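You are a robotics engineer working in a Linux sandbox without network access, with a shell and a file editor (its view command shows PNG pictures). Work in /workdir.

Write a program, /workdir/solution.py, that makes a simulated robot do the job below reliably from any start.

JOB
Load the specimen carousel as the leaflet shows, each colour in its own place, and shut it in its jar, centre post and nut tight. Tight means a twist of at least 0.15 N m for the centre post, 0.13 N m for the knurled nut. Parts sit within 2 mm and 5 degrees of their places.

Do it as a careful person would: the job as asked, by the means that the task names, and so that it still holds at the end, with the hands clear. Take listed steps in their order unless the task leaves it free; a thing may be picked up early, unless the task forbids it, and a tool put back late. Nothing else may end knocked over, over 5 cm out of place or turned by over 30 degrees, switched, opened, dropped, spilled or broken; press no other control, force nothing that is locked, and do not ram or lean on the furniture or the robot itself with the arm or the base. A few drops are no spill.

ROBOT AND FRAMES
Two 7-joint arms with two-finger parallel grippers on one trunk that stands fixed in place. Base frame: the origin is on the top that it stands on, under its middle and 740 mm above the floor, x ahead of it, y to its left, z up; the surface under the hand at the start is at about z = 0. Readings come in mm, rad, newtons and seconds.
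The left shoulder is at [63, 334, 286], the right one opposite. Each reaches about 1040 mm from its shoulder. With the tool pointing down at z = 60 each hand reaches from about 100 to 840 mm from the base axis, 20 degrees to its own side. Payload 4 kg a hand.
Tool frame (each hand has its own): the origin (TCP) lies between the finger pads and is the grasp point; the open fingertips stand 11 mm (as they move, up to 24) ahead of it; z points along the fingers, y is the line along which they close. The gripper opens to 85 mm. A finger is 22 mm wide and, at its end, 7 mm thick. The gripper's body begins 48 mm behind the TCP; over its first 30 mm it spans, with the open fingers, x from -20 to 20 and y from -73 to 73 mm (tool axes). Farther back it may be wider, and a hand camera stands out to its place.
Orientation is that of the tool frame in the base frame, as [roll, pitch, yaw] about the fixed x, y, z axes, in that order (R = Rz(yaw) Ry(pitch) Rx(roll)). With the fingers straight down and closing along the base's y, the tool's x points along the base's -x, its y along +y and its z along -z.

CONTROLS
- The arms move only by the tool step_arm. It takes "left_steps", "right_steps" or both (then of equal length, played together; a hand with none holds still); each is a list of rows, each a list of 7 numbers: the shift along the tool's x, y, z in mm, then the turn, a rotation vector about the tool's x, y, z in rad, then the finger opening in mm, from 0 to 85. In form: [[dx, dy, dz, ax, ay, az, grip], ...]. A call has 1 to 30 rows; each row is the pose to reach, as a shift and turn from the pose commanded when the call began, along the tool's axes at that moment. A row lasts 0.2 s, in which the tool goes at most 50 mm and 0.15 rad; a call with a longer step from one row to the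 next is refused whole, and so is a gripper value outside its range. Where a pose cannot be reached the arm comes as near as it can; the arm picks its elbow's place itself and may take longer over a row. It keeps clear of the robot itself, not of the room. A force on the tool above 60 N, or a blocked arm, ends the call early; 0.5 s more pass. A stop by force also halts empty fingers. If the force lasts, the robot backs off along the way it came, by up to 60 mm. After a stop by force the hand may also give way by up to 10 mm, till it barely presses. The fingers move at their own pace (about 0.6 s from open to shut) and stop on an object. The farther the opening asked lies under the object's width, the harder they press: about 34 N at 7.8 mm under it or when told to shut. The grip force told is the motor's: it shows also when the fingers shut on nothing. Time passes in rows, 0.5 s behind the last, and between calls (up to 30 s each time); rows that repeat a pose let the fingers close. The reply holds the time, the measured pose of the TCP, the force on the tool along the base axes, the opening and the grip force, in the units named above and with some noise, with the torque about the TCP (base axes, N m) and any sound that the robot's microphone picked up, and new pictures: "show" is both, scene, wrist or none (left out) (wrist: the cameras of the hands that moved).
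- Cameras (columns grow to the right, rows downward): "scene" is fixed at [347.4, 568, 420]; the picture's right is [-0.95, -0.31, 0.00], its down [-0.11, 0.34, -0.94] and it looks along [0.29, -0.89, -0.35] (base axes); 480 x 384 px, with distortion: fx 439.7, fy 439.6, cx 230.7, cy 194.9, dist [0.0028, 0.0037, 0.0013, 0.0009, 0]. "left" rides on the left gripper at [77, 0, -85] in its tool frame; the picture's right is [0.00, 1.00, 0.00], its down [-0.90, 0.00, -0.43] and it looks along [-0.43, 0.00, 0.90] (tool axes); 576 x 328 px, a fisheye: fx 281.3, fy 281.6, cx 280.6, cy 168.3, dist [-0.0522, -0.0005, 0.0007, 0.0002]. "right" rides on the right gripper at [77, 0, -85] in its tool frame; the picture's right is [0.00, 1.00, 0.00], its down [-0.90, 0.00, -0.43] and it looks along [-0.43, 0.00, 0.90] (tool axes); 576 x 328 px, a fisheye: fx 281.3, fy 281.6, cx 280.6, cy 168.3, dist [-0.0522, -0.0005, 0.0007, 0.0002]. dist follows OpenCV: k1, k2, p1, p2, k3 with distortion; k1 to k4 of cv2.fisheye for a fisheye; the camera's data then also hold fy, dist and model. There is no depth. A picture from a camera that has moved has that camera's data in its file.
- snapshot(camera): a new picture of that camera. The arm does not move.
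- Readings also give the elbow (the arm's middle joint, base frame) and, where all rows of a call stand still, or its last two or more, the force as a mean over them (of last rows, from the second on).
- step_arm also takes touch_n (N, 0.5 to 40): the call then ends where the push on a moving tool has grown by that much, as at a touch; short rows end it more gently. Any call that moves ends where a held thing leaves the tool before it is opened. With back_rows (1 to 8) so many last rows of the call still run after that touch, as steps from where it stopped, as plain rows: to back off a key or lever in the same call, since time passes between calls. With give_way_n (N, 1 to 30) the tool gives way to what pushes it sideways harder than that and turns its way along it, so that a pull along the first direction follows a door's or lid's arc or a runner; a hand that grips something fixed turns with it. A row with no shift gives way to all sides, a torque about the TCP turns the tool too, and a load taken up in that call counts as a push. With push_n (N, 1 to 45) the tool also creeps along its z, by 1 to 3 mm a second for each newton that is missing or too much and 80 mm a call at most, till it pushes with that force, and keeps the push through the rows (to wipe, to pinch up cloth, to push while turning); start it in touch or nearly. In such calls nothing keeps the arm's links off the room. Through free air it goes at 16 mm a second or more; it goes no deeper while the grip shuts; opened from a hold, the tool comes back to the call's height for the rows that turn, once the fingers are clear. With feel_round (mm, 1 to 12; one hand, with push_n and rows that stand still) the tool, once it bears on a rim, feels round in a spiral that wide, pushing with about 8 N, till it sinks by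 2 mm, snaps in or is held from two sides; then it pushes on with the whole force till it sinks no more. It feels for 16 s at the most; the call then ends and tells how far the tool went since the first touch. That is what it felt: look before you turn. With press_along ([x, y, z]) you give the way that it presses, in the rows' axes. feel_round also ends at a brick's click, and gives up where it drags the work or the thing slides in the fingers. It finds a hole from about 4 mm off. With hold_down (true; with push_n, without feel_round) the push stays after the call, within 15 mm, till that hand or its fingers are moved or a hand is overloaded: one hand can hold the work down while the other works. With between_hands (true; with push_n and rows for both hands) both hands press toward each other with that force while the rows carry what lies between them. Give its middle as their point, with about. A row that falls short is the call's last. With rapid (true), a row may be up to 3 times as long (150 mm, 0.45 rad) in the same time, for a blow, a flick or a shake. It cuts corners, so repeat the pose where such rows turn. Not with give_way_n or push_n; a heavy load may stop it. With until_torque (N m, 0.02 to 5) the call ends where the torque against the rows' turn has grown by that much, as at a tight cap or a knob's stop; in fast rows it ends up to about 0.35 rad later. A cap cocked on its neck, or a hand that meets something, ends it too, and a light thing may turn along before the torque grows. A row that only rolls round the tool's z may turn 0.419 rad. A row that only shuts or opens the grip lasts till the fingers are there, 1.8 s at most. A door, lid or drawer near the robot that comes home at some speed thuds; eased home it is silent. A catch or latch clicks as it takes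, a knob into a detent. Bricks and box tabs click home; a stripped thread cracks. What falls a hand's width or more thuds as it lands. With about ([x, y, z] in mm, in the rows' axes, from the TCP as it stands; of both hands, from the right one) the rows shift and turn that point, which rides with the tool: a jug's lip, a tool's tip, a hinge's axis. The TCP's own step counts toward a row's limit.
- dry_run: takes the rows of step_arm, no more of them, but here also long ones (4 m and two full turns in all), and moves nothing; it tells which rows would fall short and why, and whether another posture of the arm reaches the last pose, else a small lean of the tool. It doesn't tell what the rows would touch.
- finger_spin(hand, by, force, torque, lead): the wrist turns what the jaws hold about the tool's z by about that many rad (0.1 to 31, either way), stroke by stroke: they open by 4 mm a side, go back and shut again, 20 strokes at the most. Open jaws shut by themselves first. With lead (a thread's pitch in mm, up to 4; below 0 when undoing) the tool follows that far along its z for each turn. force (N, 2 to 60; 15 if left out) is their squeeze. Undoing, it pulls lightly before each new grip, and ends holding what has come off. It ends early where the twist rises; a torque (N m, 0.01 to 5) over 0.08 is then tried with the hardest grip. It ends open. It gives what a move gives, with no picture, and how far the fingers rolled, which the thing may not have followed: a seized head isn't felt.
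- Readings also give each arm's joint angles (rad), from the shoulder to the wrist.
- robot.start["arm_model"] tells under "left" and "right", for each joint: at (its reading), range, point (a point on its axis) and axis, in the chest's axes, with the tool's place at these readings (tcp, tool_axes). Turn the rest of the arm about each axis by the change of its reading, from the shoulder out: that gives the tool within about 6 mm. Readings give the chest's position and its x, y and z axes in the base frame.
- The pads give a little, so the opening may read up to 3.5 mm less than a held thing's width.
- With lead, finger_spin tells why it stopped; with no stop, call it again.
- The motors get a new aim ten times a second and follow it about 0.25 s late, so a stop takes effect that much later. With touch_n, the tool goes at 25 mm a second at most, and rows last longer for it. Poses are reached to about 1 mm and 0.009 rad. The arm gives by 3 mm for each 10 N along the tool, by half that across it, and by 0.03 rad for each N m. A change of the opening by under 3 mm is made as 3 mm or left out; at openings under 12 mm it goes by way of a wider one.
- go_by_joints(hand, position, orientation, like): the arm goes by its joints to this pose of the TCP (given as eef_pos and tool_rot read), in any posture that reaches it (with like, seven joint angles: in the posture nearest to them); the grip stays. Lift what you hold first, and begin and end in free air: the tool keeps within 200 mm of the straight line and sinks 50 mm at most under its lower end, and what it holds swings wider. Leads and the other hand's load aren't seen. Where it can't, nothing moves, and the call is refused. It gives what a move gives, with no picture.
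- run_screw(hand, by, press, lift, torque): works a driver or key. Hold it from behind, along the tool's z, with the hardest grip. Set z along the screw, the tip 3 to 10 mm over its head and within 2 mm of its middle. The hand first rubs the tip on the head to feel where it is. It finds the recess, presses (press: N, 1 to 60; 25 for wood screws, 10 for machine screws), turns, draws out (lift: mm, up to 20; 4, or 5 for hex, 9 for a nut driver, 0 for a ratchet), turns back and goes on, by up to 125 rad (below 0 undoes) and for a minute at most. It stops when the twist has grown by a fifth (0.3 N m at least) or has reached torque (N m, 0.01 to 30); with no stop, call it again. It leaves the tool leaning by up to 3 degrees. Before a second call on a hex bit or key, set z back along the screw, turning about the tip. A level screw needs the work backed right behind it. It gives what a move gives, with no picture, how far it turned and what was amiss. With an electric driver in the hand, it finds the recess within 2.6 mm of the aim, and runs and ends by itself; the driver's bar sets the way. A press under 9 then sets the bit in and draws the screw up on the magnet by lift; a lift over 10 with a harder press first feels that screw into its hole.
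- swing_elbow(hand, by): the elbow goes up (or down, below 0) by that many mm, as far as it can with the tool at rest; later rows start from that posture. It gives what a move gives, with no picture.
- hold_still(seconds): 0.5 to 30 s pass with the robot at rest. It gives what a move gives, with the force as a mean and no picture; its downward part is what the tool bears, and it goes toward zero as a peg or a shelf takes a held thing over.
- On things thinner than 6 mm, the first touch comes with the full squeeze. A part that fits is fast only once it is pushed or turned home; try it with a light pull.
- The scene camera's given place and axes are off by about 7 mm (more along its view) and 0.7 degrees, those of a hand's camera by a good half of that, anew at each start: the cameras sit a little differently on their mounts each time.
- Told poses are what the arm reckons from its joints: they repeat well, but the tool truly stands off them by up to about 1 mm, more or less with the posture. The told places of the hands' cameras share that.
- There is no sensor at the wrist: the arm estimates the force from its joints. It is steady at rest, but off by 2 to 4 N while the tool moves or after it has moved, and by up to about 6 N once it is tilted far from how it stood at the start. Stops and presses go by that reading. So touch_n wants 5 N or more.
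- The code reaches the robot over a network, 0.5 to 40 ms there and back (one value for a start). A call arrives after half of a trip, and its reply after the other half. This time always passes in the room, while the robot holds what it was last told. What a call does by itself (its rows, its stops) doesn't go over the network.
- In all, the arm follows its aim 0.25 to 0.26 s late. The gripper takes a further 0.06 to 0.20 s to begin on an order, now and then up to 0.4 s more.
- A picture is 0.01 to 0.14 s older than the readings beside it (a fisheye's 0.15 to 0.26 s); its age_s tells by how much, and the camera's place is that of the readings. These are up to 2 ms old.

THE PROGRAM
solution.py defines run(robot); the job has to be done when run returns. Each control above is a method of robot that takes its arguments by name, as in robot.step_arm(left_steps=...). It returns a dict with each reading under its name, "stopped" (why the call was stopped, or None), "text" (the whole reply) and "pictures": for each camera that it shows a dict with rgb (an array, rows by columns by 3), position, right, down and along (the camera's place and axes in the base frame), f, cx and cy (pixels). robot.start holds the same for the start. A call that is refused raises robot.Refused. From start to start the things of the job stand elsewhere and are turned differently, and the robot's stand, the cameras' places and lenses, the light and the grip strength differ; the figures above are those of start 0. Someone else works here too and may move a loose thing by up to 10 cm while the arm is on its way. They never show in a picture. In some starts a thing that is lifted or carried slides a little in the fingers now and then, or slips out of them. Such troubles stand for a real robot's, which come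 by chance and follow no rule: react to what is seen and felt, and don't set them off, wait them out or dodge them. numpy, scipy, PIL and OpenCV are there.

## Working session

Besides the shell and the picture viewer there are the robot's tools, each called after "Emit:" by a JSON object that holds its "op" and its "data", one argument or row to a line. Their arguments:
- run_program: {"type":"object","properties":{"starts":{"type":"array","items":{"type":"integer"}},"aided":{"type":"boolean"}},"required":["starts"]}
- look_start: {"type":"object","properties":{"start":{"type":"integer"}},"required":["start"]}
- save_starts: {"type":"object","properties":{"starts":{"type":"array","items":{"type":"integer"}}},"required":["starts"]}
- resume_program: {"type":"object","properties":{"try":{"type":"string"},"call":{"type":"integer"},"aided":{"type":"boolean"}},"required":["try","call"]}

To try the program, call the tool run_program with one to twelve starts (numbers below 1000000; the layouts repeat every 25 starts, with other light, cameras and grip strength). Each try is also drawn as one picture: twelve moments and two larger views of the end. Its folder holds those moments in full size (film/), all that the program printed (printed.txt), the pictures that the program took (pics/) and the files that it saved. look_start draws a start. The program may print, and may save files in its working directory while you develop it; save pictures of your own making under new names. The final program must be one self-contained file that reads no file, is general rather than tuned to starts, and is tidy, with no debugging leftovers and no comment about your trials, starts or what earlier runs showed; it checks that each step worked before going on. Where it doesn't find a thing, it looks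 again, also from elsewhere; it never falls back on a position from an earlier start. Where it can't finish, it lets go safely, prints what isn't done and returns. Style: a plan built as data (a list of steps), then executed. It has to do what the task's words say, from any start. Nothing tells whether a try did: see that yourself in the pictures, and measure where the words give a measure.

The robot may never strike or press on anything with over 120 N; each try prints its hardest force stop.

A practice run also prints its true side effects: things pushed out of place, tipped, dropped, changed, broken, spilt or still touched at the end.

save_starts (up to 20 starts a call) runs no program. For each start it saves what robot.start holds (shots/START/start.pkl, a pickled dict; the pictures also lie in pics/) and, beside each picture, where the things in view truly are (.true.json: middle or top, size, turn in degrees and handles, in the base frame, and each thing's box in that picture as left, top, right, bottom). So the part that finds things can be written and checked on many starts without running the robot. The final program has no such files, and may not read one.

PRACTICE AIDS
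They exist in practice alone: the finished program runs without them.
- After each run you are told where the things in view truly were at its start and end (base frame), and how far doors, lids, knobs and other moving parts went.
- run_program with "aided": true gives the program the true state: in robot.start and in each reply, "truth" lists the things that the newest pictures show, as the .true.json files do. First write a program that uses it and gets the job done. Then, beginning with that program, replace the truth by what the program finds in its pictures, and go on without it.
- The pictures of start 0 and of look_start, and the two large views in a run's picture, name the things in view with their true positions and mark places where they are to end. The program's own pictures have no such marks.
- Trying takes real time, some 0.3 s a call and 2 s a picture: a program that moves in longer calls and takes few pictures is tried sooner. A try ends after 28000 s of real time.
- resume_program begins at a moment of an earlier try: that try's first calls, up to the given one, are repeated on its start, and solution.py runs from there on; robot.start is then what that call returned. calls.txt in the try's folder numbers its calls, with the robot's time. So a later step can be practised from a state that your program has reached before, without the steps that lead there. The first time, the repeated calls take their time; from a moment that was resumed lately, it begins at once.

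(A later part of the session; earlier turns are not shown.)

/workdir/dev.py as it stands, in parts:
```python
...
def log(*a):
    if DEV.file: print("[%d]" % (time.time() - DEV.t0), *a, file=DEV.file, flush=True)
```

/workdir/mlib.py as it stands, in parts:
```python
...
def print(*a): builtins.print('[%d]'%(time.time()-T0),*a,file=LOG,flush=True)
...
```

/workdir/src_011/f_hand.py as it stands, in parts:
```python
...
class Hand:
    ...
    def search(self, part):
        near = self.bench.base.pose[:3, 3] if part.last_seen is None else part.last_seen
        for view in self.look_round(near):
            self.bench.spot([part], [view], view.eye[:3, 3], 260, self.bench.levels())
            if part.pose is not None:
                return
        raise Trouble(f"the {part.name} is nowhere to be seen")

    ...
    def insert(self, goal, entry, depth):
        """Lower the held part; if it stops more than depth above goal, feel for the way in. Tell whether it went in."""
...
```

```bash
cd /workdir; cat > ev.py <<'E'
import sys,re
for d in sys.argv[1:]:
    print('==',d); n=0; last=None; on=False; out=[]
    for l in open(f'runs/{d}/log.txt'):
        l=re.sub(r'^\[\d+\] +','',l.rstrip()); m=re.match(r'#(\d+) ',l)
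        if m: n=int(m[1]); continue
        l=re.sub(r'array|np.float64| +(?= )','',l); f=lambda s:[round(float(x),2) if abs(float(x))<4 else round(float(x)) for x in re.findall(r'-?\d+\.?\d*',s)]
        if l.startswith('DROP'): on=True; out.append('\n#%d %s %s'%(n,l[:l.index('[')],f(l[l.index('['):])))
        elif l.startswith('TROUBLE'):
            if not on: out.append('\n#%d'%n)
            on=True; out.append('!'+(l[8:40] if 'slipped' not in l else 'slip'))
        elif l.startswith('=== STEP'):
            if l!=last: 
                if on: out.append('END#%d'%n)
                on=False
            last=l
        elif not on: continue
        elif l.startswith('close'):
            v=f(l)[:5]; out.append('c%s'%v if v and v[0]>.4 else '.')
        elif l.startswith('grasp'): out.append('G%s'%f(l[l.index('['):])[3:5])
        elif l.startswith('aside'): out.append('A%s'%f(l[l.index('['):])[3:6])
        elif l.startswith('measure'): v=f(l); out.append('m%.1f'%v[3])
        elif l.startswith('hold'): out.append('h%.1f'%f(l)[6])
        elif l.startswith('left'): out.append('L%.1f'%f(l)[3])
        elif l.startswith('felt'): out.append('felt%s'%f(l))
    print(re.sub(r'\. (?=\.)','.',' '.join(out)).replace(', ',',')[:2600])
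E
python3 ev.py 013_start19 013_start20 013_start21 013_start22 013_start23 013_start24
```

```text
== 013_start19

#37 DROP orange stub row 3 of 24  [440,-40,67] !slip ....... c[0.72,415,-18,0.0,-0.1] G[0.55,0.31] m0.7 A[0.06,-0.52,0.82] c[0.75,392,-16,-0.0,0.68] G[-0.4,0.84] m0.7 A[0.06,0.84,0.82] c[0.68,393,-19,-0.0,0.68] G[0.07,0.84] m0.7 h0.8 felt[0.28,-2.77,2.56] L0.8 END#98 
#101 DROP blue stub row 7 of 23  [515,-166,67] !slip c[0.56,502,-206,0.0,-1.0] G[0.29,-0.31] m0.8 A[-0.41,1.05,1.69] c[0.6,512,-199,-0.0,-0.14] G[-0.46,0.0] m0.7 A[-0.07,0.89,0.82] c[0.82,541,-201,-0.0,0.68] G[-0.17,0.0] m0.6 A[1.67,0.0,0.82] c[0.65,542,-201,0.0,0.68] G[-1.37,0.84] m0.7 h0.7 L0.8 END#147 
#172 DROP pink stub row 4 of 27  [483,-93,58] !slip ............ c[0.72,481,-324,0.0,-0.11] G[-0.5,0.0] m0.5 c[0.67,482,-324,0.0,-0.12] G[-0.5,0.0] m0.6 A[0.04,0.0,1.69] c[0.64,451,-320,0.0,-0.12] G[0.64,0.0] m0.6 A[-1.01,0.89,0.82] c[0.83,451,-320,0.0,0.69] G[-0.72,0.0] m0.7 A[1.44,0.0,0.82] c[0.81,451,-319,0.0,0.69] G[-1.87,0.73] m0.8 h0.8 L0.9 END#257 
#260 DROP green stub row 7 of 26  [539,-120,67] !slip ........... c[0.43,583,-593,0.0,-1.0] .. c[0.67,549,-141,12,-1.0] G[0.38,-0.31] m0.9 A[0.61,1.05,1.69] !the arm didn't get where it was  A[0.61,1.05,1.69] !the arm didn't get where it was  A[0.19,1.05,1.69] !the arm didn't get where it was  A[0.19,1.05,1.69] !the arm didn't get where it was  A[0.19,1.05,1.69] !the arm didn't get where it was  A[0.19,1.05,1.69] c[0.55,664,-249,0.0,-1.0] G[0.14,0.94] m0.6 A[-0.22,-0.42,1.69] c[0.75,634,-259,-0.0,-0.13] G[-0.22,0.52] m0.7 A[0.13,-0.37,0.82] c[0.76,635,-260,-0.0,0.68] G[0.14,0.73] m0.7 h0.8 L0.8 END#359 
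#363 DROP purple stub row 5 of 19  [551,-184,58] !slip c[0.59,581,-221,0.0,-1.0] G[0.22,-0.31] m0.8 A[0.19,1.05,1.69] c[0.75,605,-236,0.0,-0.1] G[0.07,0.21] m0.6 A[0.19,1.05,0.82] c[0.72,586,-229,-0.0,0.68] G[-0.57,0.84] m0.6 h0.7 L0.8 END#398
== 013_start20

#10 !the stubs that were found don't  END#20 
#39 DROP black stub row 2 of 23  [510,-7,59] !slip . c[0.52,466,-506,0.0,0.69] . c[0.49,489,-530,-0.0,-0.12] . c[0.47,451,-512,12,1.0] .... c[0.54,374,-406,0.0,0.68] c[0.58,518,-16,12,-0.12] G[1.28,0.63] m0.6 A[-0.12,-0.26,0.82] c[0.56,451,-74,-0.0,0.68] G[-0.26,0.84] m0.5 h0.6 L0.6 END#91 
#94 DROP orange stub row 4 of 23  [480,-80,58] !slip ....... c[0.53,485,-109,0.0,-1.0] ..... !the arm didn't get where it was  ......... c[0.45,486,-109,0.0,-1.0] ..... !the arm didn't get where it was  ....... c[0.41,485,-109,0.0,-1.0] ...... !the arm didn't get where it was  ....... c[0.47,485,-109,0.0,-1.0] ..... !the arm didn't get where it was  ......... c[0.52,485,-109,0.0,-1.0] .. !the arm didn't get where it was  !the arm didn't get where it was  !the arm didn't get where it was  END#353
== 013_start21

#21 DROP centre post row 5 of 15  [636,-345,71] !slip c[0.74,694,-345,0.0,0.01] G[0.3,0.0] m0.6 A[1.03,0.0,1.57] c[0.86,686,-349,0.0,0.02] G[1.02,-0.42] m0.7 A[-1.05,1.05,0.0] G[0.0,0.0] m0.9 h0.9 END#54 
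#57 DROP black mount row 5 of 12  [832,-376,57] !slip ....... c[0.54,510,-529,-0.0,-0.01] c[0.54,516,-540,0.0,0.01] ... c[0.49,531,-565,-0.0,-0.02] ... c[0.55,413,-458,-0.0,-0.01] . c[0.44,406,-428,-0.0,-0.0] ................. c[0.51,502,-536,0.0,0.0] G[0.82,0.0] m0.6 c[0.5,503,-550,0.0,0.0] c[0.44,493,-551,0.0,0.0] c[0.5,498,-553,-0.0,-0.01] c[0.47,497,-544,0.0,0.0] .... c[0.52,395,-443,0.0,0.0] .. c[0.5,404,-462,0.0,0.0] ........................ c[0.47,523,-574,0.0,0.0] G[0.9,0.0] m0.3 c[0.47,397,-437,0.0,1.0] c[0.45,499,-558,0.0,0.0] c[0.44,491,-557,0.0,1.0] .... c[0.47,388,-447,0.0,0.01] . c[0.46,406,-467,-0.0,-0.01] c[0.46,387,-448,0.0,0.0] c[0.42,587,-149,12,-0.01] .. c[0.43,531,-85,12,-0.02] ....... c[0.41,551,-1.0,11,-0.03] !the arm didn't get where it was  c[0.48,405,-468,-0.0,-0.0] c[0.43,492,-558,0.0,1.0] ......... c[0.49,403,-443,0.0,1.0] ............................ c[0.47,398,-455,-0.0,-0.01] G[0.69,0.0] m0.3 c[0.42,391,-461,-0.0,-0.0] ... c[0.5,490,-571,0.0,1.0] ... c[0.43,479,-563,0.0,1.0] ... c[0.42,504,-56,11,-0.03] ...... !the arm didn't get where it was  !the arm didn't get where it was  . c[0.54,409,-467,-0.0,-0.01] .. c[0.54,391,-447,0.0,0.01] ... !the arm didn't get where it was  !the arm didn't get where it was  .. c[0.51,415,-604,0.0,1.0] .. c[0.55,432,-607,0.0,1.0] G[-0.63,0.0] m0.4 !the arm didn't get where it was  !the arm didn't get where it was  END#600
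== 013_start22

#21 DROP black mount row 4 of 9  [726,-334,86] !slip c[0.7,704,-299,0.0,-1.0] G[-0.12,0.94] m0.9 A[-0.89,-0.52,1.57] c[0.65,650,-242,0.0,0.02] G[-0.83,1.05] m0.9 A[-0.53,-0.52,0.0] G[0.17,0.0] m0.9 h0.9 L0.7 END#52 
#55 DROP red mount row 2 of 14  [708,-393,53] !slip c[0.84,715,-401,0.0,1.0] G[0.25,0.0] m0.9 h0.9 L0.8 END#68 
#71 DROP green mount row 1 of 14  [675,-435,55] !slip c[0.84,706,-443,0.0,1.0] G[-0.69,0.0] m0.9 h1.0 L0.8 END#84 
#87 DROP black mount's collar row 2 of 7  [763,-255,48] !slip c[0.95,782,-265,0.0,1.0] G[0.1,0.05] m1.0 A[0.14,0.05,0.0] G[0.14,0.0] m1.0 h0.9 L0.9 END#107 
#110 DROP red mount's collar row 3 of 12  [639,-326,67] !slip c[0.51,467,-522,0.0,0.0] c[0.42,653,-315,0.0,1.0] c[0.55,471,-499,-0.0,-0.01] G[0.54,0.0] m0.5 .... c[0.46,650,-314,-0.0,-0.0] . !the arm didn't get where it was  !the arm didn't get where it was  c[0.53,471,-503,-0.0,-0.0] !the arm didn't get where it was  c[0.48,650,-315,-0.0,-0.01] . c[0.63,509,-516,-0.0,-0.01] G[0.53,0.0] m0.5 !the arm didn't get where it was  !the arm didn't get where it was  !the arm didn't get where it was  !row 1 steps farther than a row c END#182 
#182 !row 1 steps farther than a row c !row 1 steps farther than a row c !row 1 steps farther than a row c !row 1 steps farther than a row c !row 1 steps farther than a row c !row 1 steps farther than a row c !row 1 steps farther than a row c !row 1 steps farther than a row c
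== 013_start23

#14 DROP plate row 1 of 21  [359,-146,56] !slip ................ c[0.84,355,-140,0.0,1.0] G[0.06,0.0] m1.0 G[0.59,0.0] m1.0 h0.9 L0.8 END#74 
#86 DROP lid row 1 of 20  [713,-544,103] !slip ........ !the arm didn't get where it was  !the arm didn't get where it was  ..... !the arm didn't get where it was  !the arm didn't get where it was  ..... !the arm didn't get where it was  !the arm didn't get where it was  ..... !the arm didn't get where it was  END#217 
#218 !the arm didn't get where it was  !the arm didn't get where it was  !the arm didn't get where it was  !the arm didn't get where it was  !the arm didn't get where it was  !the arm didn't get where it was  !the arm didn't get where it was  !the arm didn't get where it was 
== 013_start24

#21 DROP black mount row 6 of 12  [793,-371,65] !slip c[0.83,809,-365,0.0,1.0] G[0.65,0.21] m0.9 A[-0.03,0.21,0.0] G[-0.03,0.0] m0.9 h0.9 L0.7 END#41 
#44 DROP red mount row 2 of 8  [752,-256,56] !slip c[0.8,766,-261,0.0,1.0] G[0.62,0.05] m0.9 A[0.8,0.05,0.0] G[0.8,0.0] m0.9 h0.9 felt[-1.76,-1.26,-1.17] L0.8 END#66 
#69 DROP green mount row 2 of 8  [776,-386,54] !slip c[0.73,778,-382,0.0,1.0] G[0.11,0.05] m0.9 A[-0.03,0.05,0.0] G[-0.03,0.0] m0.9 h0.9 felt[-0.82,-0.37,-0.59] L0.8 END#90 
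#93 DROP black mount's collar row 4 of 16  [682,-307,55] !slip c[0.87,689,-305,0.0,1.0] G[0.04,0.0] m1.0 h0.8 L0.9 END#106 
#109 DROP red mount's collar row 5 of 16  [832,-474,87] !slip c[0.91,842,-482,0.0,1.0] G[0.16,0.31] m0.9 A[-0.03,0.31,0.0] G[-0.03,0.0] m1.0 h0.9 L0.9 END#129 
#132 DROP green mount's collar row 1 of 9  [838,-366,47] !slip c[0.94,858,-372,0.0,1.0] G[-0.05,0.31] m1.0 A[-0.03,0.31,0.0] G[-0.03,0.0] m1.0 h0.9 L1.0 END#152
```

```bash
cd /workdir; cat > kin.py <<'E'
import re,sys,numpy as np
from scipy.spatial.transform import Rotation as R
S=np.array([62.5,-334.7,285.7])
def rows(d):
    for l in open(f'runs/{d}/log.txt'):
        m=re.search(r'#(\d+) (\S+) (\{.*?\}) t=(\S+) p=(\[.*?\]) rot=(\[.*?\]) F=(\[.*?\]) Tz=(\S+) w=(\S+) q=\[(.*?)\]',l)
        if not m: continue
        p=np.array(eval(m[5])); M=R.from_euler('xyz',eval(m[6])).as_matrix(); q=np.array(m[10].split(),float)
        W=p-310*M[:,2]-S; sp=np.linalg.norm(W); u=W/sp; E=420.8*np.array([np.sin(q[1])*np.cos(q[0]),np.sin(q[1])*np.sin(q[0]),np.cos(q[1])])
        up=np.array([0,0,1.])-u[2]*u; up/=np.linalg.norm(up); left=np.cross(up,u); psi=np.arctan2(E@left,E@up)
        phi=np.arccos(np.clip((sp**2+314.4**2-420.8**2)/(2*sp*314.4),-1,1)); bend=np.arccos(M[:,2]@u)-phi
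        h=np.arctan2(M[0,1],-M[1,1]); t=np.arctan2(M[2,0],-M[2,2]); sw=(h-np.arctan2(p[1]-S[1],p[0]-S[0])+np.pi)%(2*np.pi)-np.pi
        rad=np.linalg.norm(E-(E@u)*u)
        yield int(m[1]),p,sw,t,q,psi,bend,rad*up[2]*(1-np.cos(psi))
if __name__=='__main__':
    for d in sys.argv[1:]:
        A=[r for r in rows(d)][2:]; f=next((r[0] for r in A if r[4][5]<0),9999); B=[r for r in A if r[0]<f]
        print(d,'until',f,'psi %.2f..%.2f'%(min(r[5] for r in B),max(r[5] for r in B)),'sag %.0f'%max(r[7] for r in B),'bend min',sorted((round(float(r[6]),2),r[0]) for r in B)[:3],'at flip %s'%[(round(float(r[6]),2),r[1].round().tolist()) for r in A if r[0]==f])
E
python3 kin.py 013_start{413,414,415,416,17,18,19,20,21,22,23,24}; python3 - <<'E'
import sys; sys.path.insert(0,'/workdir')
from kin import *
print(' '.join('%d:%.1f'%(r[0],r[5]) for r in rows('013_start414') if r[0]%5==0 or r[0]<14))
print(' '.join('%d:%.1f(s%.1f t%.1f b%.1f)'%(r[0],r[5],r[2],r[3],r[6]) for r in rows('013_start24') if abs(r[3])>.15 and r[0]>20 and r[0]<70))
E
grep -B22 -m1 TROUBLE runs/013_start20/log.txt | grep "spot.*stub\|rack" | tail -n 12 | cut -c1-120
```

```text
013_start413 until 159 psi -0.62..0.66 sag 52 bend min [(0.04, 83), (0.04, 84), (0.05, 140)] at flip [(-0.33, [704.0, -350.0, 48.0])]
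013_start414 until 9999 psi -0.64..0.65 sag 50 bend min [(0.04, 81), (0.04, 82), (0.12, 80)] at flip []
013_start415 until 9999 psi -0.56..0.64 sag 49 bend min [(0.13, 76), (0.13, 77), (0.15, 32)] at flip []
013_start416 until 9999 psi -0.69..0.61 sag 54 bend min [(0.07, 106), (0.07, 107), (0.13, 105)] at flip []
013_start17 until 45 psi -0.76..0.05 sag 49 bend min [(-0.03, 44), (0.02, 38), (0.04, 39)] at flip [(-0.06, [484.0, -305.0, 100.0])]
013_start18 until 33 psi -0.62..0.08 sag 47 bend min [(0.05, 31), (0.13, 32), (0.36, 13)] at flip [(-0.25, [448.0, -393.0, 66.0])]
013_start19 until 47 psi -0.73..0.05 sag 61 bend min [(-0.01, 45), (0.0, 44), (0.01, 46)] at flip [(-0.06, [510.0, -348.0, 86.0])]
013_start20 until 46 psi -0.64..0.08 sag 44 bend min [(0.09, 44), (0.14, 42), (0.15, 43)] at flip [(-0.23, [439.0, -387.0, 75.0])]
013_start21 until 82 psi -0.54..1.37 sag 175 bend min [(0.05, 64), (0.1, 80), (0.11, 66)] at flip [(-0.15, [464.0, -427.0, 73.0])]
013_start22 until 28 psi -0.54..0.05 sag 36 bend min [(0.21, 26), (0.23, 27), (0.32, 13)] at flip [(-0.8, [654.0, -293.0, 51.0])]
013_start23 until 19 psi -0.54..0.05 sag 36 bend min [(0.13, 18), (0.16, 17), (0.39, 13)] at flip [(-0.21, [444.0, -392.0, 77.0])]
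013_start24 until 9999 psi -0.78..0.32 sag 37 bend min [(0.16, 96), (0.16, 98), (0.17, 97)] at flip []
1:0.6 2:0.7 3:0.1 4:0.1 5:-0.1 6:-0.2 7:-0.3 8:-0.0 9:-0.3 10:-0.6 11:-0.2 12:-0.3 13:-0.3 15:-0.3 20:-0.4 25:0.3 30:0.0 35:0.1 40:0.1 45:-0.0 50:-0.0 55:-0.1 60:0.0 65:0.1 70:-0.0 75:0.1 80:0.0 85:0.1 90:-0.0 95:0.0 100:0.1 105:-0.1 110:-0.1 115:0.2 120:-0.1 125:0.0 130:-0.0 135:-0.2 140:-0.1 145:0.1 150:-0.0 155:-0.2 160:0.0 165:-0.1 170:-0.2 175:0.1 180:-0.0 185:-0.0 190:0.4
21:-0.5(s-0.0 t0.5 b0.8) 22:-0.2(s-0.0 t0.5 b0.3) 23:-0.2(s-0.0 t0.5 b0.3) 24:-0.4(s0.1 t0.4 b0.5) 25:-0.2(s-0.1 t0.4 b0.5) 26:-0.5(s0.1 t0.4 b0.5) 27:-0.3(s-0.0 t0.4 b0.5) 28:-0.6(s0.7 t0.2 b1.2) 29:-0.8(s0.7 t0.2 b1.1) 30:-0.8(s0.7 t0.2 b1.1) 31:-0.3(s-0.0 t0.2 b0.8) 32:-0.3(s-0.0 t0.2 b0.8) 33:-0.3(s-0.0 t0.2 b0.8) 34:-0.3(s-0.0 t0.2 b0.9) 47:-0.1(s-0.0 t0.4 b0.4) 48:-0.1(s-0.2 t0.4 b0.4) 49:-0.1(s-0.0 t0.4 b0.4) 50:-0.0(s-0.2 t0.4 b0.4) 67:-0.3(s0.5 t0.2 b1.2) 68:-0.3(s0.5 t0.2 b1.2) 69:-0.3(s0.5 t0.2 b1.2)
[143] spot blue stub 0.79 [575. -36.  12.]
[143] spot green stub 0.78 [541.  -2.  12.]
[143] spot orange stub 0.77 [473.  -1.  12.]
[143] spot white stub 0.77 [540. -70.  12.]
[143] spot red stub 0.77 [609. -71.  12.]
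[143] spot purple stub 0.73 [ 574. -104.   12.]
[143] spot teal stub 0.72 [ 607. -139.   12.]
[143] spot yellow stub 0.70 [ 642. -105.   12.]
[143] spot pink stub 0.66 [507. -35.  12.]
[143] spot black stub 0.50 [457.  -4.  12.]
[143] rack (552.7482299804688, -50.82872772216797) (58.048912048339844, 205.50318908691406) 48.15976333618164
[143] TROUBLE the stubs that were found don't stand as the rack's holes do
```

```bash
cd /workdir; wc -l src/*.py; cat build.sh; ls runs | tail -15
```

```text
  208 src/a_head.py
  318 src/b_see.py
  126 src/c_find.py
  187 src/d_arm.py
  175 src/e_bench.py
   62 src/f_grasp.py
  291 src/g_hand.py
  205 src/h_job.py
   69 src/i_plan.py
 1641 total
#!/bin/bash
# ./build.sh        -> development solution.py ; ./build.sh final -> tidy solution.py
cd /workdir
if [ "$1" = final ]; then cat src/[a-y]_*.py | grep -v '# dev$' > solution.py
else (cat src/[a-y]_*.py dev.py; echo "LAYOUTS = $(cat layouts.txt)"; cat ${1:-choose.py}) > solution.py; fi
python3 -m py_compile solution.py && python3 -m pyflakes solution.py 2>/dev/null; wc -l solution.py
012_start18
012_start19
012_start20
013_start17
013_start18
013_start19
013_start20
013_start21
013_start22
013_start23
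013_start24
013_start413
013_start414
013_start415
013_start416
```

```bash
cd /workdir; cat src/a_head.py src/d_arm.py
```

```text
"""Load the specimen carousel as its leaflet shows and shut it in its jar.

The right hand does the work and looks with its own camera. Every part is a turned shape, so it is
found and measured by fitting its outline to the edges in the pictures. Lengths are in mm, and a
pose is a 4 x 4 matrix in the base frame.
"""
import re
from dataclasses import dataclass, field, replace
from functools import cached_property, lru_cache
from itertools import chain, product, repeat

import cv2
import numpy as np
from scipy.ndimage import gaussian_filter1d, maximum_filter
from scipy.optimize import least_squares
from scipy.spatial import ConvexHull
from scipy.spatial.transform import Rotation

# ---------------------------------------------------------------- the parts


@dataclass(frozen=True)
class Shape:
    """A turned part. Heights count from the face that it stands on."""
    drums: tuple            # its cylinders, the widest first: (radius, bottom, top)
    marks: tuple            # further circles on its top faces or, at height 0, its underside: (radius, height)
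    face: tuple             # the top face that shows its colour: (inner radius, outer radius, height)
    width: float = 0        # between the fingers
    tips: float = 0         # height of the fingertips when it is held
    slant: float = 0        # how far the fingers may be out of line with it when it is put in
    rests: tuple = (0,)     # the leans, in degrees from upright, at which it comes to rest on a flat top
    core: tuple = (0, 0)    # half the sides of a rectangle that takes the place of the axis

    @property
    def radius(self):
        return self.drums[0][0] + np.hypot(*self.core)

    @property
    def middle(self):
        return sum(self.drums[0][1:]) / 2

    @property
    def top(self):
        return max(drum[2] for drum in self.drums)

    def radial(self, points):
        """How far points, given in the part's own frame, lie from its axis."""
        return np.linalg.norm(np.maximum(np.abs(points[..., :2]) - self.core, 0), axis=-1)


SHAPES = {
    "base": Shape(((95, 0, 15), (52, 15, 20), (4, 20, 55)), (), (55, 95, 15)),
    "rack": Shape(((2, 0, 12),), (), (0, 2, 12), core=(118, 43)),
    "plate": Shape(((80, 0, 10), (11, 10, 24)), ((4.4, 24),), (50, 80, 10), 22, 12, 0.35),
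    "post": Shape(((9.8, 0, 21.9), (2.8, 21.9, 49.4)), (), (4, 9.8, 21.9), 19.8, 5, 0.04, (0, 90)),
    "mount": Shape(((12.45, 0, 17.7),), ((4.6, 19),), (5.5, 12.45, 17.7), 25, 8.5, 0.04, (0, 90, 180)),
    "collar": Shape(((15, 0, 10),), ((10.4, 10), (13, 0)), (10.4, 15, 10), 30, 1.5, 0.04, (0, 90, 180)),
    "stub": Shape(((9.2, 0, 4.7), (8.05, 4.7, 8.8), (1.6, -8, 0)), (), (0, 8.05, 8.8), 18, 1.5, 0.15, (47, 97, 180)),
    "lid": Shape(((90, 0, 52), (14, 52, 66)), ((3.3, 66),), (4.5, 14, 66), 28, 54, 0.35),
    "nut": Shape(((16, 0, 14.3),), ((3, 0),), (0, 16, 14.3), 32, 3, 0.04, (0, 90, 180)),
}
SEAL = (87.5, 16)           # the red ring on the base: radius, height
KEY_CIRCLE = 42             # the key pin and its red-ringed hole lie this far from the axis
KEY_RING, KEY_PIN_TOP = 5.8, 31
PLATE_SEAT, PLATE_TOP, RACK_TOP = 20, 30, 12
HOLE_SHADE = 2.3            # the dark part of a pin hole begins this far under the plate's top
RACK_HOLES = (192, 48)      # the sides of the rectangle on which they lie

# ---------------------------------------------------------------- geometry

UP = np.array([0.0, 0.0, 1.0])


def pose_of(position, axes=np.eye(3)):
    pose = np.eye(4)
    pose[:3, :3], pose[:3, 3] = axes, position
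    return pose


def moved(pose, points):
    return np.asarray(points, float) @ pose[:3, :3].T + pose[:3, 3]


def turn(vector):
    return Rotation.from_rotvec(vector).as_matrix()


def unit(vector):
    return vector / np.maximum(np.linalg.norm(vector, axis=-1, keepdims=True), 1e-9)


def wrapped(angle):
    return (angle + np.pi) % (2 * np.pi) - np.pi


def yaw_of(pose):
    return np.arctan2(pose[1, 0], pose[0, 0])


def polar(radius, angle, height=0.0):
    return np.stack(np.broadcast_arrays(radius * np.cos(angle), radius * np.sin(angle), height), -1)


def distance(first, second):
    return np.linalg.norm(first[:3, 3] - second[:3, 3])


def best_first(ranked):
    return sorted(ranked, key=lambda entry: -entry[0])


def cheapest(options, further_cost, limit=np.inf):
    """The choice among the (cost, choice) options that costs least in all, if that is under the limit."""
    best = None
    for cost, choice in sorted(options, key=lambda option: option[0]):
        if cost >= limit:
            break
        cost += further_cost(choice)
        if cost < limit:
            limit, best = cost, choice
    return best


def is_upright(pose):
    return pose[2, 2] > 0.98


def lean_of(pose, heading):
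    """How far a part's top leans away from the heading."""
    return np.arctan2(-pose[:3, 2] @ polar(1, heading), pose[2, 2])


def heading_of(pose):
    """The heading from which a part's top leans straight away."""
    return np.arctan2(-pose[1, 2], -pose[0, 2])


def clearance(shape, pose):
    """The height of a part's middle over the top that it rests on."""
    if is_upright(pose):
        return shape.middle
    return max(radius * np.hypot(*pose[:2, 2]) - (height - shape.middle) * pose[2, 2]
               for radius, *heights in shape.drums for height in heights)


def resting(shape, spot, lean=0.0, heading=0.0):
    """The pose of a part that rests on the spot, with its middle over it."""
    pose = pose_of(spot, turn(heading * UP) @ turn([0, -lean, 0]))
    return pose_of(spot + clearance(shape, pose) * UP - shape.middle * pose[:3, 2], pose[:3, :3])


def spot_under(shape, pose):
    return moved(pose, shape.middle * UP) - clearance(shape, pose) * UP


def circle(radius, height, spacing=1.2, most=120):
    """Points on a level circle about the z axis, and its direction at each."""
    angles = np.linspace(0, 2 * np.pi, int(np.clip(2 * np.pi * radius / spacing, 16, most)), endpoint=False)
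    return polar(radius, angles, height), polar(1.0, angles + np.pi / 2)


def hidden(drums, points, eye):
    """Which points the drums hide from the eye, all in the drums' own frame."""
    ray = eye - points
    covered = np.zeros(len(points), bool)
    rise = np.where(np.abs(ray[:, 2]) < 1e-6, 1e-6, ray[:, 2])
    nearest = -(points[:, :2] * ray[:, :2]).sum(1) / np.maximum((ray[:, :2] ** 2).sum(1), 1e-9)
    for radius, bottom, top in drums:
        ends = (np.array([[bottom + 0.2], [top - 0.2]]) - points[:, 2]) / rise
        first, last = np.maximum(ends.min(0), 0), np.minimum(ends.max(0), 1)
        closest = points[:, :2] + np.clip(nearest, first, last)[:, None] * ray[:, :2]
        covered |= (first < last) & (np.linalg.norm(closest, axis=1) < radius - 0.2)
    return covered


def outline(shape, eye):
    """The edges of a shape that show from the eye, in its own frame: points and directions."""
    bearing, off_axis = np.arctan2(eye[1], eye[0]), np.hypot(eye[0], eye[1])
    pieces = [circle(*mark) for mark in shape.marks if (eye[2] > mark[1]) == (mark[1] > 0)]
    for radius, bottom, top in shape.drums:
        spread = np.arccos(min(radius / max(off_axis, 1e-6), 1))
        for height, face_shows in ((top, eye[2] > top), (bottom, eye[2] < bottom)):
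            points, directions = circle(radius, height)
            shows = face_shows | (np.abs(wrapped(np.arctan2(points[:, 1], points[:, 0]) - bearing)) < spread)
            pieces.append((points[shows], directions[shows]))
        count = int((top - bottom) * off_axis / np.linalg.norm(eye) / 1.2)
        for side in (-spread, spread) if spread and count else ():
            heights = bottom + (top - bottom) * (np.arange(count) + 0.5) / count
            pieces.append((polar(radius, bearing + side, heights), np.tile(UP, (count, 1))))
    points, directions = (np.concatenate(column) for column in zip(*pieces))
    shows = ~hidden(shape.drums, points, eye)
    return points[shows], directions[shows]


def tip_lead(opening):
    """How far the fingertips stand ahead of the TCP; they swing on links 57 mm long."""
    return np.sqrt(57 ** 2 - (opening / 2 - 5) ** 2) - 32.4


def finger_blocks(opening):
    """The corners of the convex blocks that make up both fingers, in the tool frame."""
    gap, tip = opening / 2, tip_lead(opening)
    profiles = [(11, [(gap, tip), (gap + 8, tip), (gap + 15, tip - 16), (gap + 16, tip - 40), (gap, tip - 40)]),
                (14, [(gap, tip - 38), (gap + 16, tip - 34), (gap + 33, tip - 46), (gap + 33, tip - 60), (gap, tip - 60)]),
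                (20, [(gap + 1, tip - 40), (gap + 14, tip - 40), (22, -78), (5, -78)]),
                (11, [(gap + 20, tip - 48), (gap + 33, tip - 46), (72, -68 - opening / 5), (50, -85)])]
    return [np.array([(x, side * y, z) for x in (-half, half) for y, z in profile])
            for half, profile in profiles for side in (-1, 1)]


# ---------------------------------------------------------------- the arm
#
# The fingers always close along a level line, so five numbers, a "stance", tell how the tool stands:
# x, y, z, the heading of its camera side, and the tilt of the fingers toward that heading.

WRIST_TO_TCP = 310
NEAREST, REACH = 265, 718           # from the shoulder to the wrist, with some bend of the elbow to spare
GIVE = 0.35                         # mm that the arm gives for each newton
OPEN, SHUT = 85, 0


class Trouble(Exception):
    """A step didn't go as planned and has to be begun again."""


class DeadEnd(Exception):
    """The job can't be finished."""


def tool_pose(stance):
    return pose_of(stance[:3], turn(stance[3] * UP) @ turn([0, -stance[4], 0]) @ np.diag([1, -1, -1]))


def stance_with(point, spot, heading, tilt):
    """The stance at which a point of the tool frame lies at the spot."""
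    return np.r_[spot - moved(tool_pose([0, 0, 0, heading, tilt]), point), heading, tilt]


def displaced(stance, shift):
    return stance + np.r_[shift, 0, 0]


def raised(stance, height):
    return displaced(stance, height * UP)


def backed_off(stance, length):
    return displaced(stance, -length * tool_pose(stance)[:3, 2])


def between(start, goal, stride, swing=0.14):
    """Stances from start, which is left out, to goal."""
    change = goal - start
    count = int(max(np.linalg.norm(change[:3]) / stride, np.linalg.norm(change[3:]) / swing) + 0.999) or 1
    return [start + change * (k + 1) / count for k in range(count)]


def along(start, corners, stride, swing=0.14):
    return [stance for pair in zip([start, *corners], corners) for stance in between(*pair, stride, swing)]


def slack_taken_up(stance):
    """Corners that end at stance with every joint turning the same way each time, so that its play repeats."""
    return [displaced(stance, (0, 2.5, 9)), raised(stance, 4), stance]


def number_after(words, text):
    found = re.search(words + r" *(-?\d+\.?\d*)", text)
    return float(found[1]) if found else 0.0


class Arm:
    """One arm: what it last reported, and the pose that it was last told to take."""

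    def __init__(self, robot, side):
        self.robot, self.side, self.grip = robot, side, OPEN
        chest = pose_of(robot.start["chest position"], np.transpose(robot.start["chest axes"]))
        self.shoulder = moved(chest, robot.start["arm_model"][side]["point"][1])
        self.note(robot.start)

    def note(self, reply, aim=None):
        def reading(name):
            return np.array(reply[f"{self.side}_{name}"], float)

        self.reply, self.stopped = reply, reply["stopped"]
        self.pose = pose_of(reading("eef_pos"), Rotation.from_euler("xyz", reading("tool_rot")).as_matrix())
        self.width, self.roll = float(reading("width")), reading("joint angles")[6]
        self.aim = self.pose if aim is None else aim

    def true_up(self):
        """In free air the tool stands where it was told to, so let the one inform the other."""
        shift = (self.pose - self.aim)[:3, 3]
        twist = Rotation.from_matrix(self.pose[:3, :3] @ self.aim[:3, :3].T).as_rotvec()
        share = 1 if np.linalg.norm(shift) > 2.5 or np.linalg.norm(twist) > 0.02 else 0.25
        self.aim = shifted(self.aim, share * np.r_[shift, twist])

    def stance_of(self, pose):
        about = self.bearing(pose[:3, 3]) + self.roll
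        heading = about + wrapped(np.arctan2(pose[0, 1], -pose[1, 1]) - about)
        return np.r_[pose[:3, 3], heading, np.arctan2(pose[2, 0], -pose[2, 2])]

    @property
    def stance(self):
        return self.stance_of(self.aim)

    def bearing(self, position):
        """The heading at which the wrist's last joint is in the middle of its range."""
        return np.arctan2(position[1] - self.shoulder[1], position[0] - self.shoulder[0])

    def wrist(self, stance):
        return backed_off(stance, WRIST_TO_TCP)[:3] - self.shoulder

    def reaches(self, stance):
        """Whether the arm can take the stance with its wrist in range and without letting its elbow down outward."""
        swing, tilt = stance[3] - self.bearing(stance[:3]), stance[4]
        return (abs(swing) < 2.6 - 0.8 * abs(tilt) and swing * tilt < 0.6
                and NEAREST < np.linalg.norm(self.wrist(stance)) <= REACH)

    def within_reach(self, stance):
        wrist = self.wrist(stance)
        out, limits = np.hypot(*wrist[:2]), np.sqrt(np.maximum(np.square([NEAREST, REACH]) - wrist[2] ** 2, 0))
        return displaced(stance, (np.clip(out, *limits) - out) * unit(np.r_[wrist[:2], 0]))

    def play(self, stances, grip=None, **options):
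        """Go through the stances, a row each; tell whether the arm came to the end."""
        self.grip = self.grip if grip is None else grip
        for first in range(0, len(stances), 30):
            poses = [tool_pose(stance) for stance in stances[first:first + 30]]
            steps = [np.linalg.inv(self.aim) @ pose for pose in poses]
            rows = [[*step[:3, 3].tolist(), *Rotation.from_matrix(step[:3, :3]).as_rotvec().tolist(), float(self.grip)]
                    for step in steps]
            last = first + 30 >= len(stances)
            asked = {name: value for name, value in options.items() if last or name != "show"}
            start = self.aim
            self.note(self.robot.step_arm(**{f"{self.side}_steps": rows}, **asked), poses[-1])
            if self.stopped:
                self.aim = self.left_at([start, *poses]) if "row's line" in self.stopped else self.pose
                return False
        return True

    def left_at(self, poses):
        """The pose on the rows' line that lies nearest to the tool."""
        line = np.concatenate([np.linspace(*pair, 20) for pair in zip(poses, poses[1:])])
        nearest = line[(np.linalg.norm(line[:, :3, 3] - self.pose[:3, 3], axis=1)
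                        + 30 * np.linalg.norm(line[:, :3, :3] - self.pose[:3, :3], axis=(1, 2))).argmin()]
        return pose_of(nearest[:3, 3], Rotation.from_matrix(nearest[:3, :3]).as_matrix())

    def move(self, *corners, stride=40, **options):
        return self.play(along(self.stance, corners, stride), **options)

    def jaws(self, grip):
        self.grip = grip
        self.note(self.robot.step_arm(**{f"{self.side}_steps": [[0, 0, 0, 0, 0, 0, float(grip)]]}), self.aim)

    def feel_round(self, force):
        """Press straight down, feeling round for the way in, and then let the push off."""
        down = (-UP @ self.aim[:3, :3]).tolist()
        still = [[0, 0, 0, 0, 0, 0, float(self.grip)]] * 5
        self.note(self.robot.step_arm(**{f"{self.side}_steps": still}, push_n=force, press_along=down, feel_round=4))
        if not self.stopped:
            self.aim = shifted(self.pose, np.r_[-GIVE * force * UP, 0, 0, 0])
            self.move(self.stance_of(self.pose))

    def spin(self, by, force, torque, pitch):
        """Turn what is between the fingers along its thread; tell how far the fingers rolled."""
        self.note(self.robot.finger_spin(hand=self.side, by=by, force=force, torque=torque, lead=pitch * np.sign(by)))
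        self.grip = self.width
        return abs(number_after("fingers rolled:", self.reply["text"]))

    def go_by_joints(self, stance, posture):
        pose = tool_pose(stance)
        self.note(self.robot.go_by_joints(hand=self.side, position=pose[:3, 3].tolist(), like=list(posture),
                                          orientation=Rotation.from_matrix(pose[:3, :3]).as_euler("xyz").tolist()))


@lru_cache(maxsize=None)
def hand_points(opening):
    """Points on the fingers, the gripper's body, its camera and the wrist, in the tool frame."""
    points = []
    for block in finger_blocks(opening):
        profile = block[:len(block) // 2]
        for corner, following in zip(profile, np.roll(profile, 1, axis=0)):
            edge = np.linspace(corner, following, int(np.linalg.norm(following - corner) / 5) + 2)[1:]
            points += [edge * (share, 1, 1) for share in np.linspace(-1, 1, 5)]
    body = ((8, -48), (18, -48), (32, -70), (45, -85), (45, -130), (50, -220), (50, -WRIST_TO_TCP))
    points += [circle(radius, height, 6)[0] for radius, height in body]
    points.append(grid(25, 6.25) + (77, 0, -68))
    return np.concatenate(points)


@lru_cache(maxsize=None)
def part_points(shape):
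    """Points on a part's surface, in its own frame."""
    return np.concatenate([circle(radius, height, 4, 60)[0] for radius, bottom, top in shape.drums
                           for height in np.linspace(bottom, top, 2 + int((top - bottom) / 15))])
```

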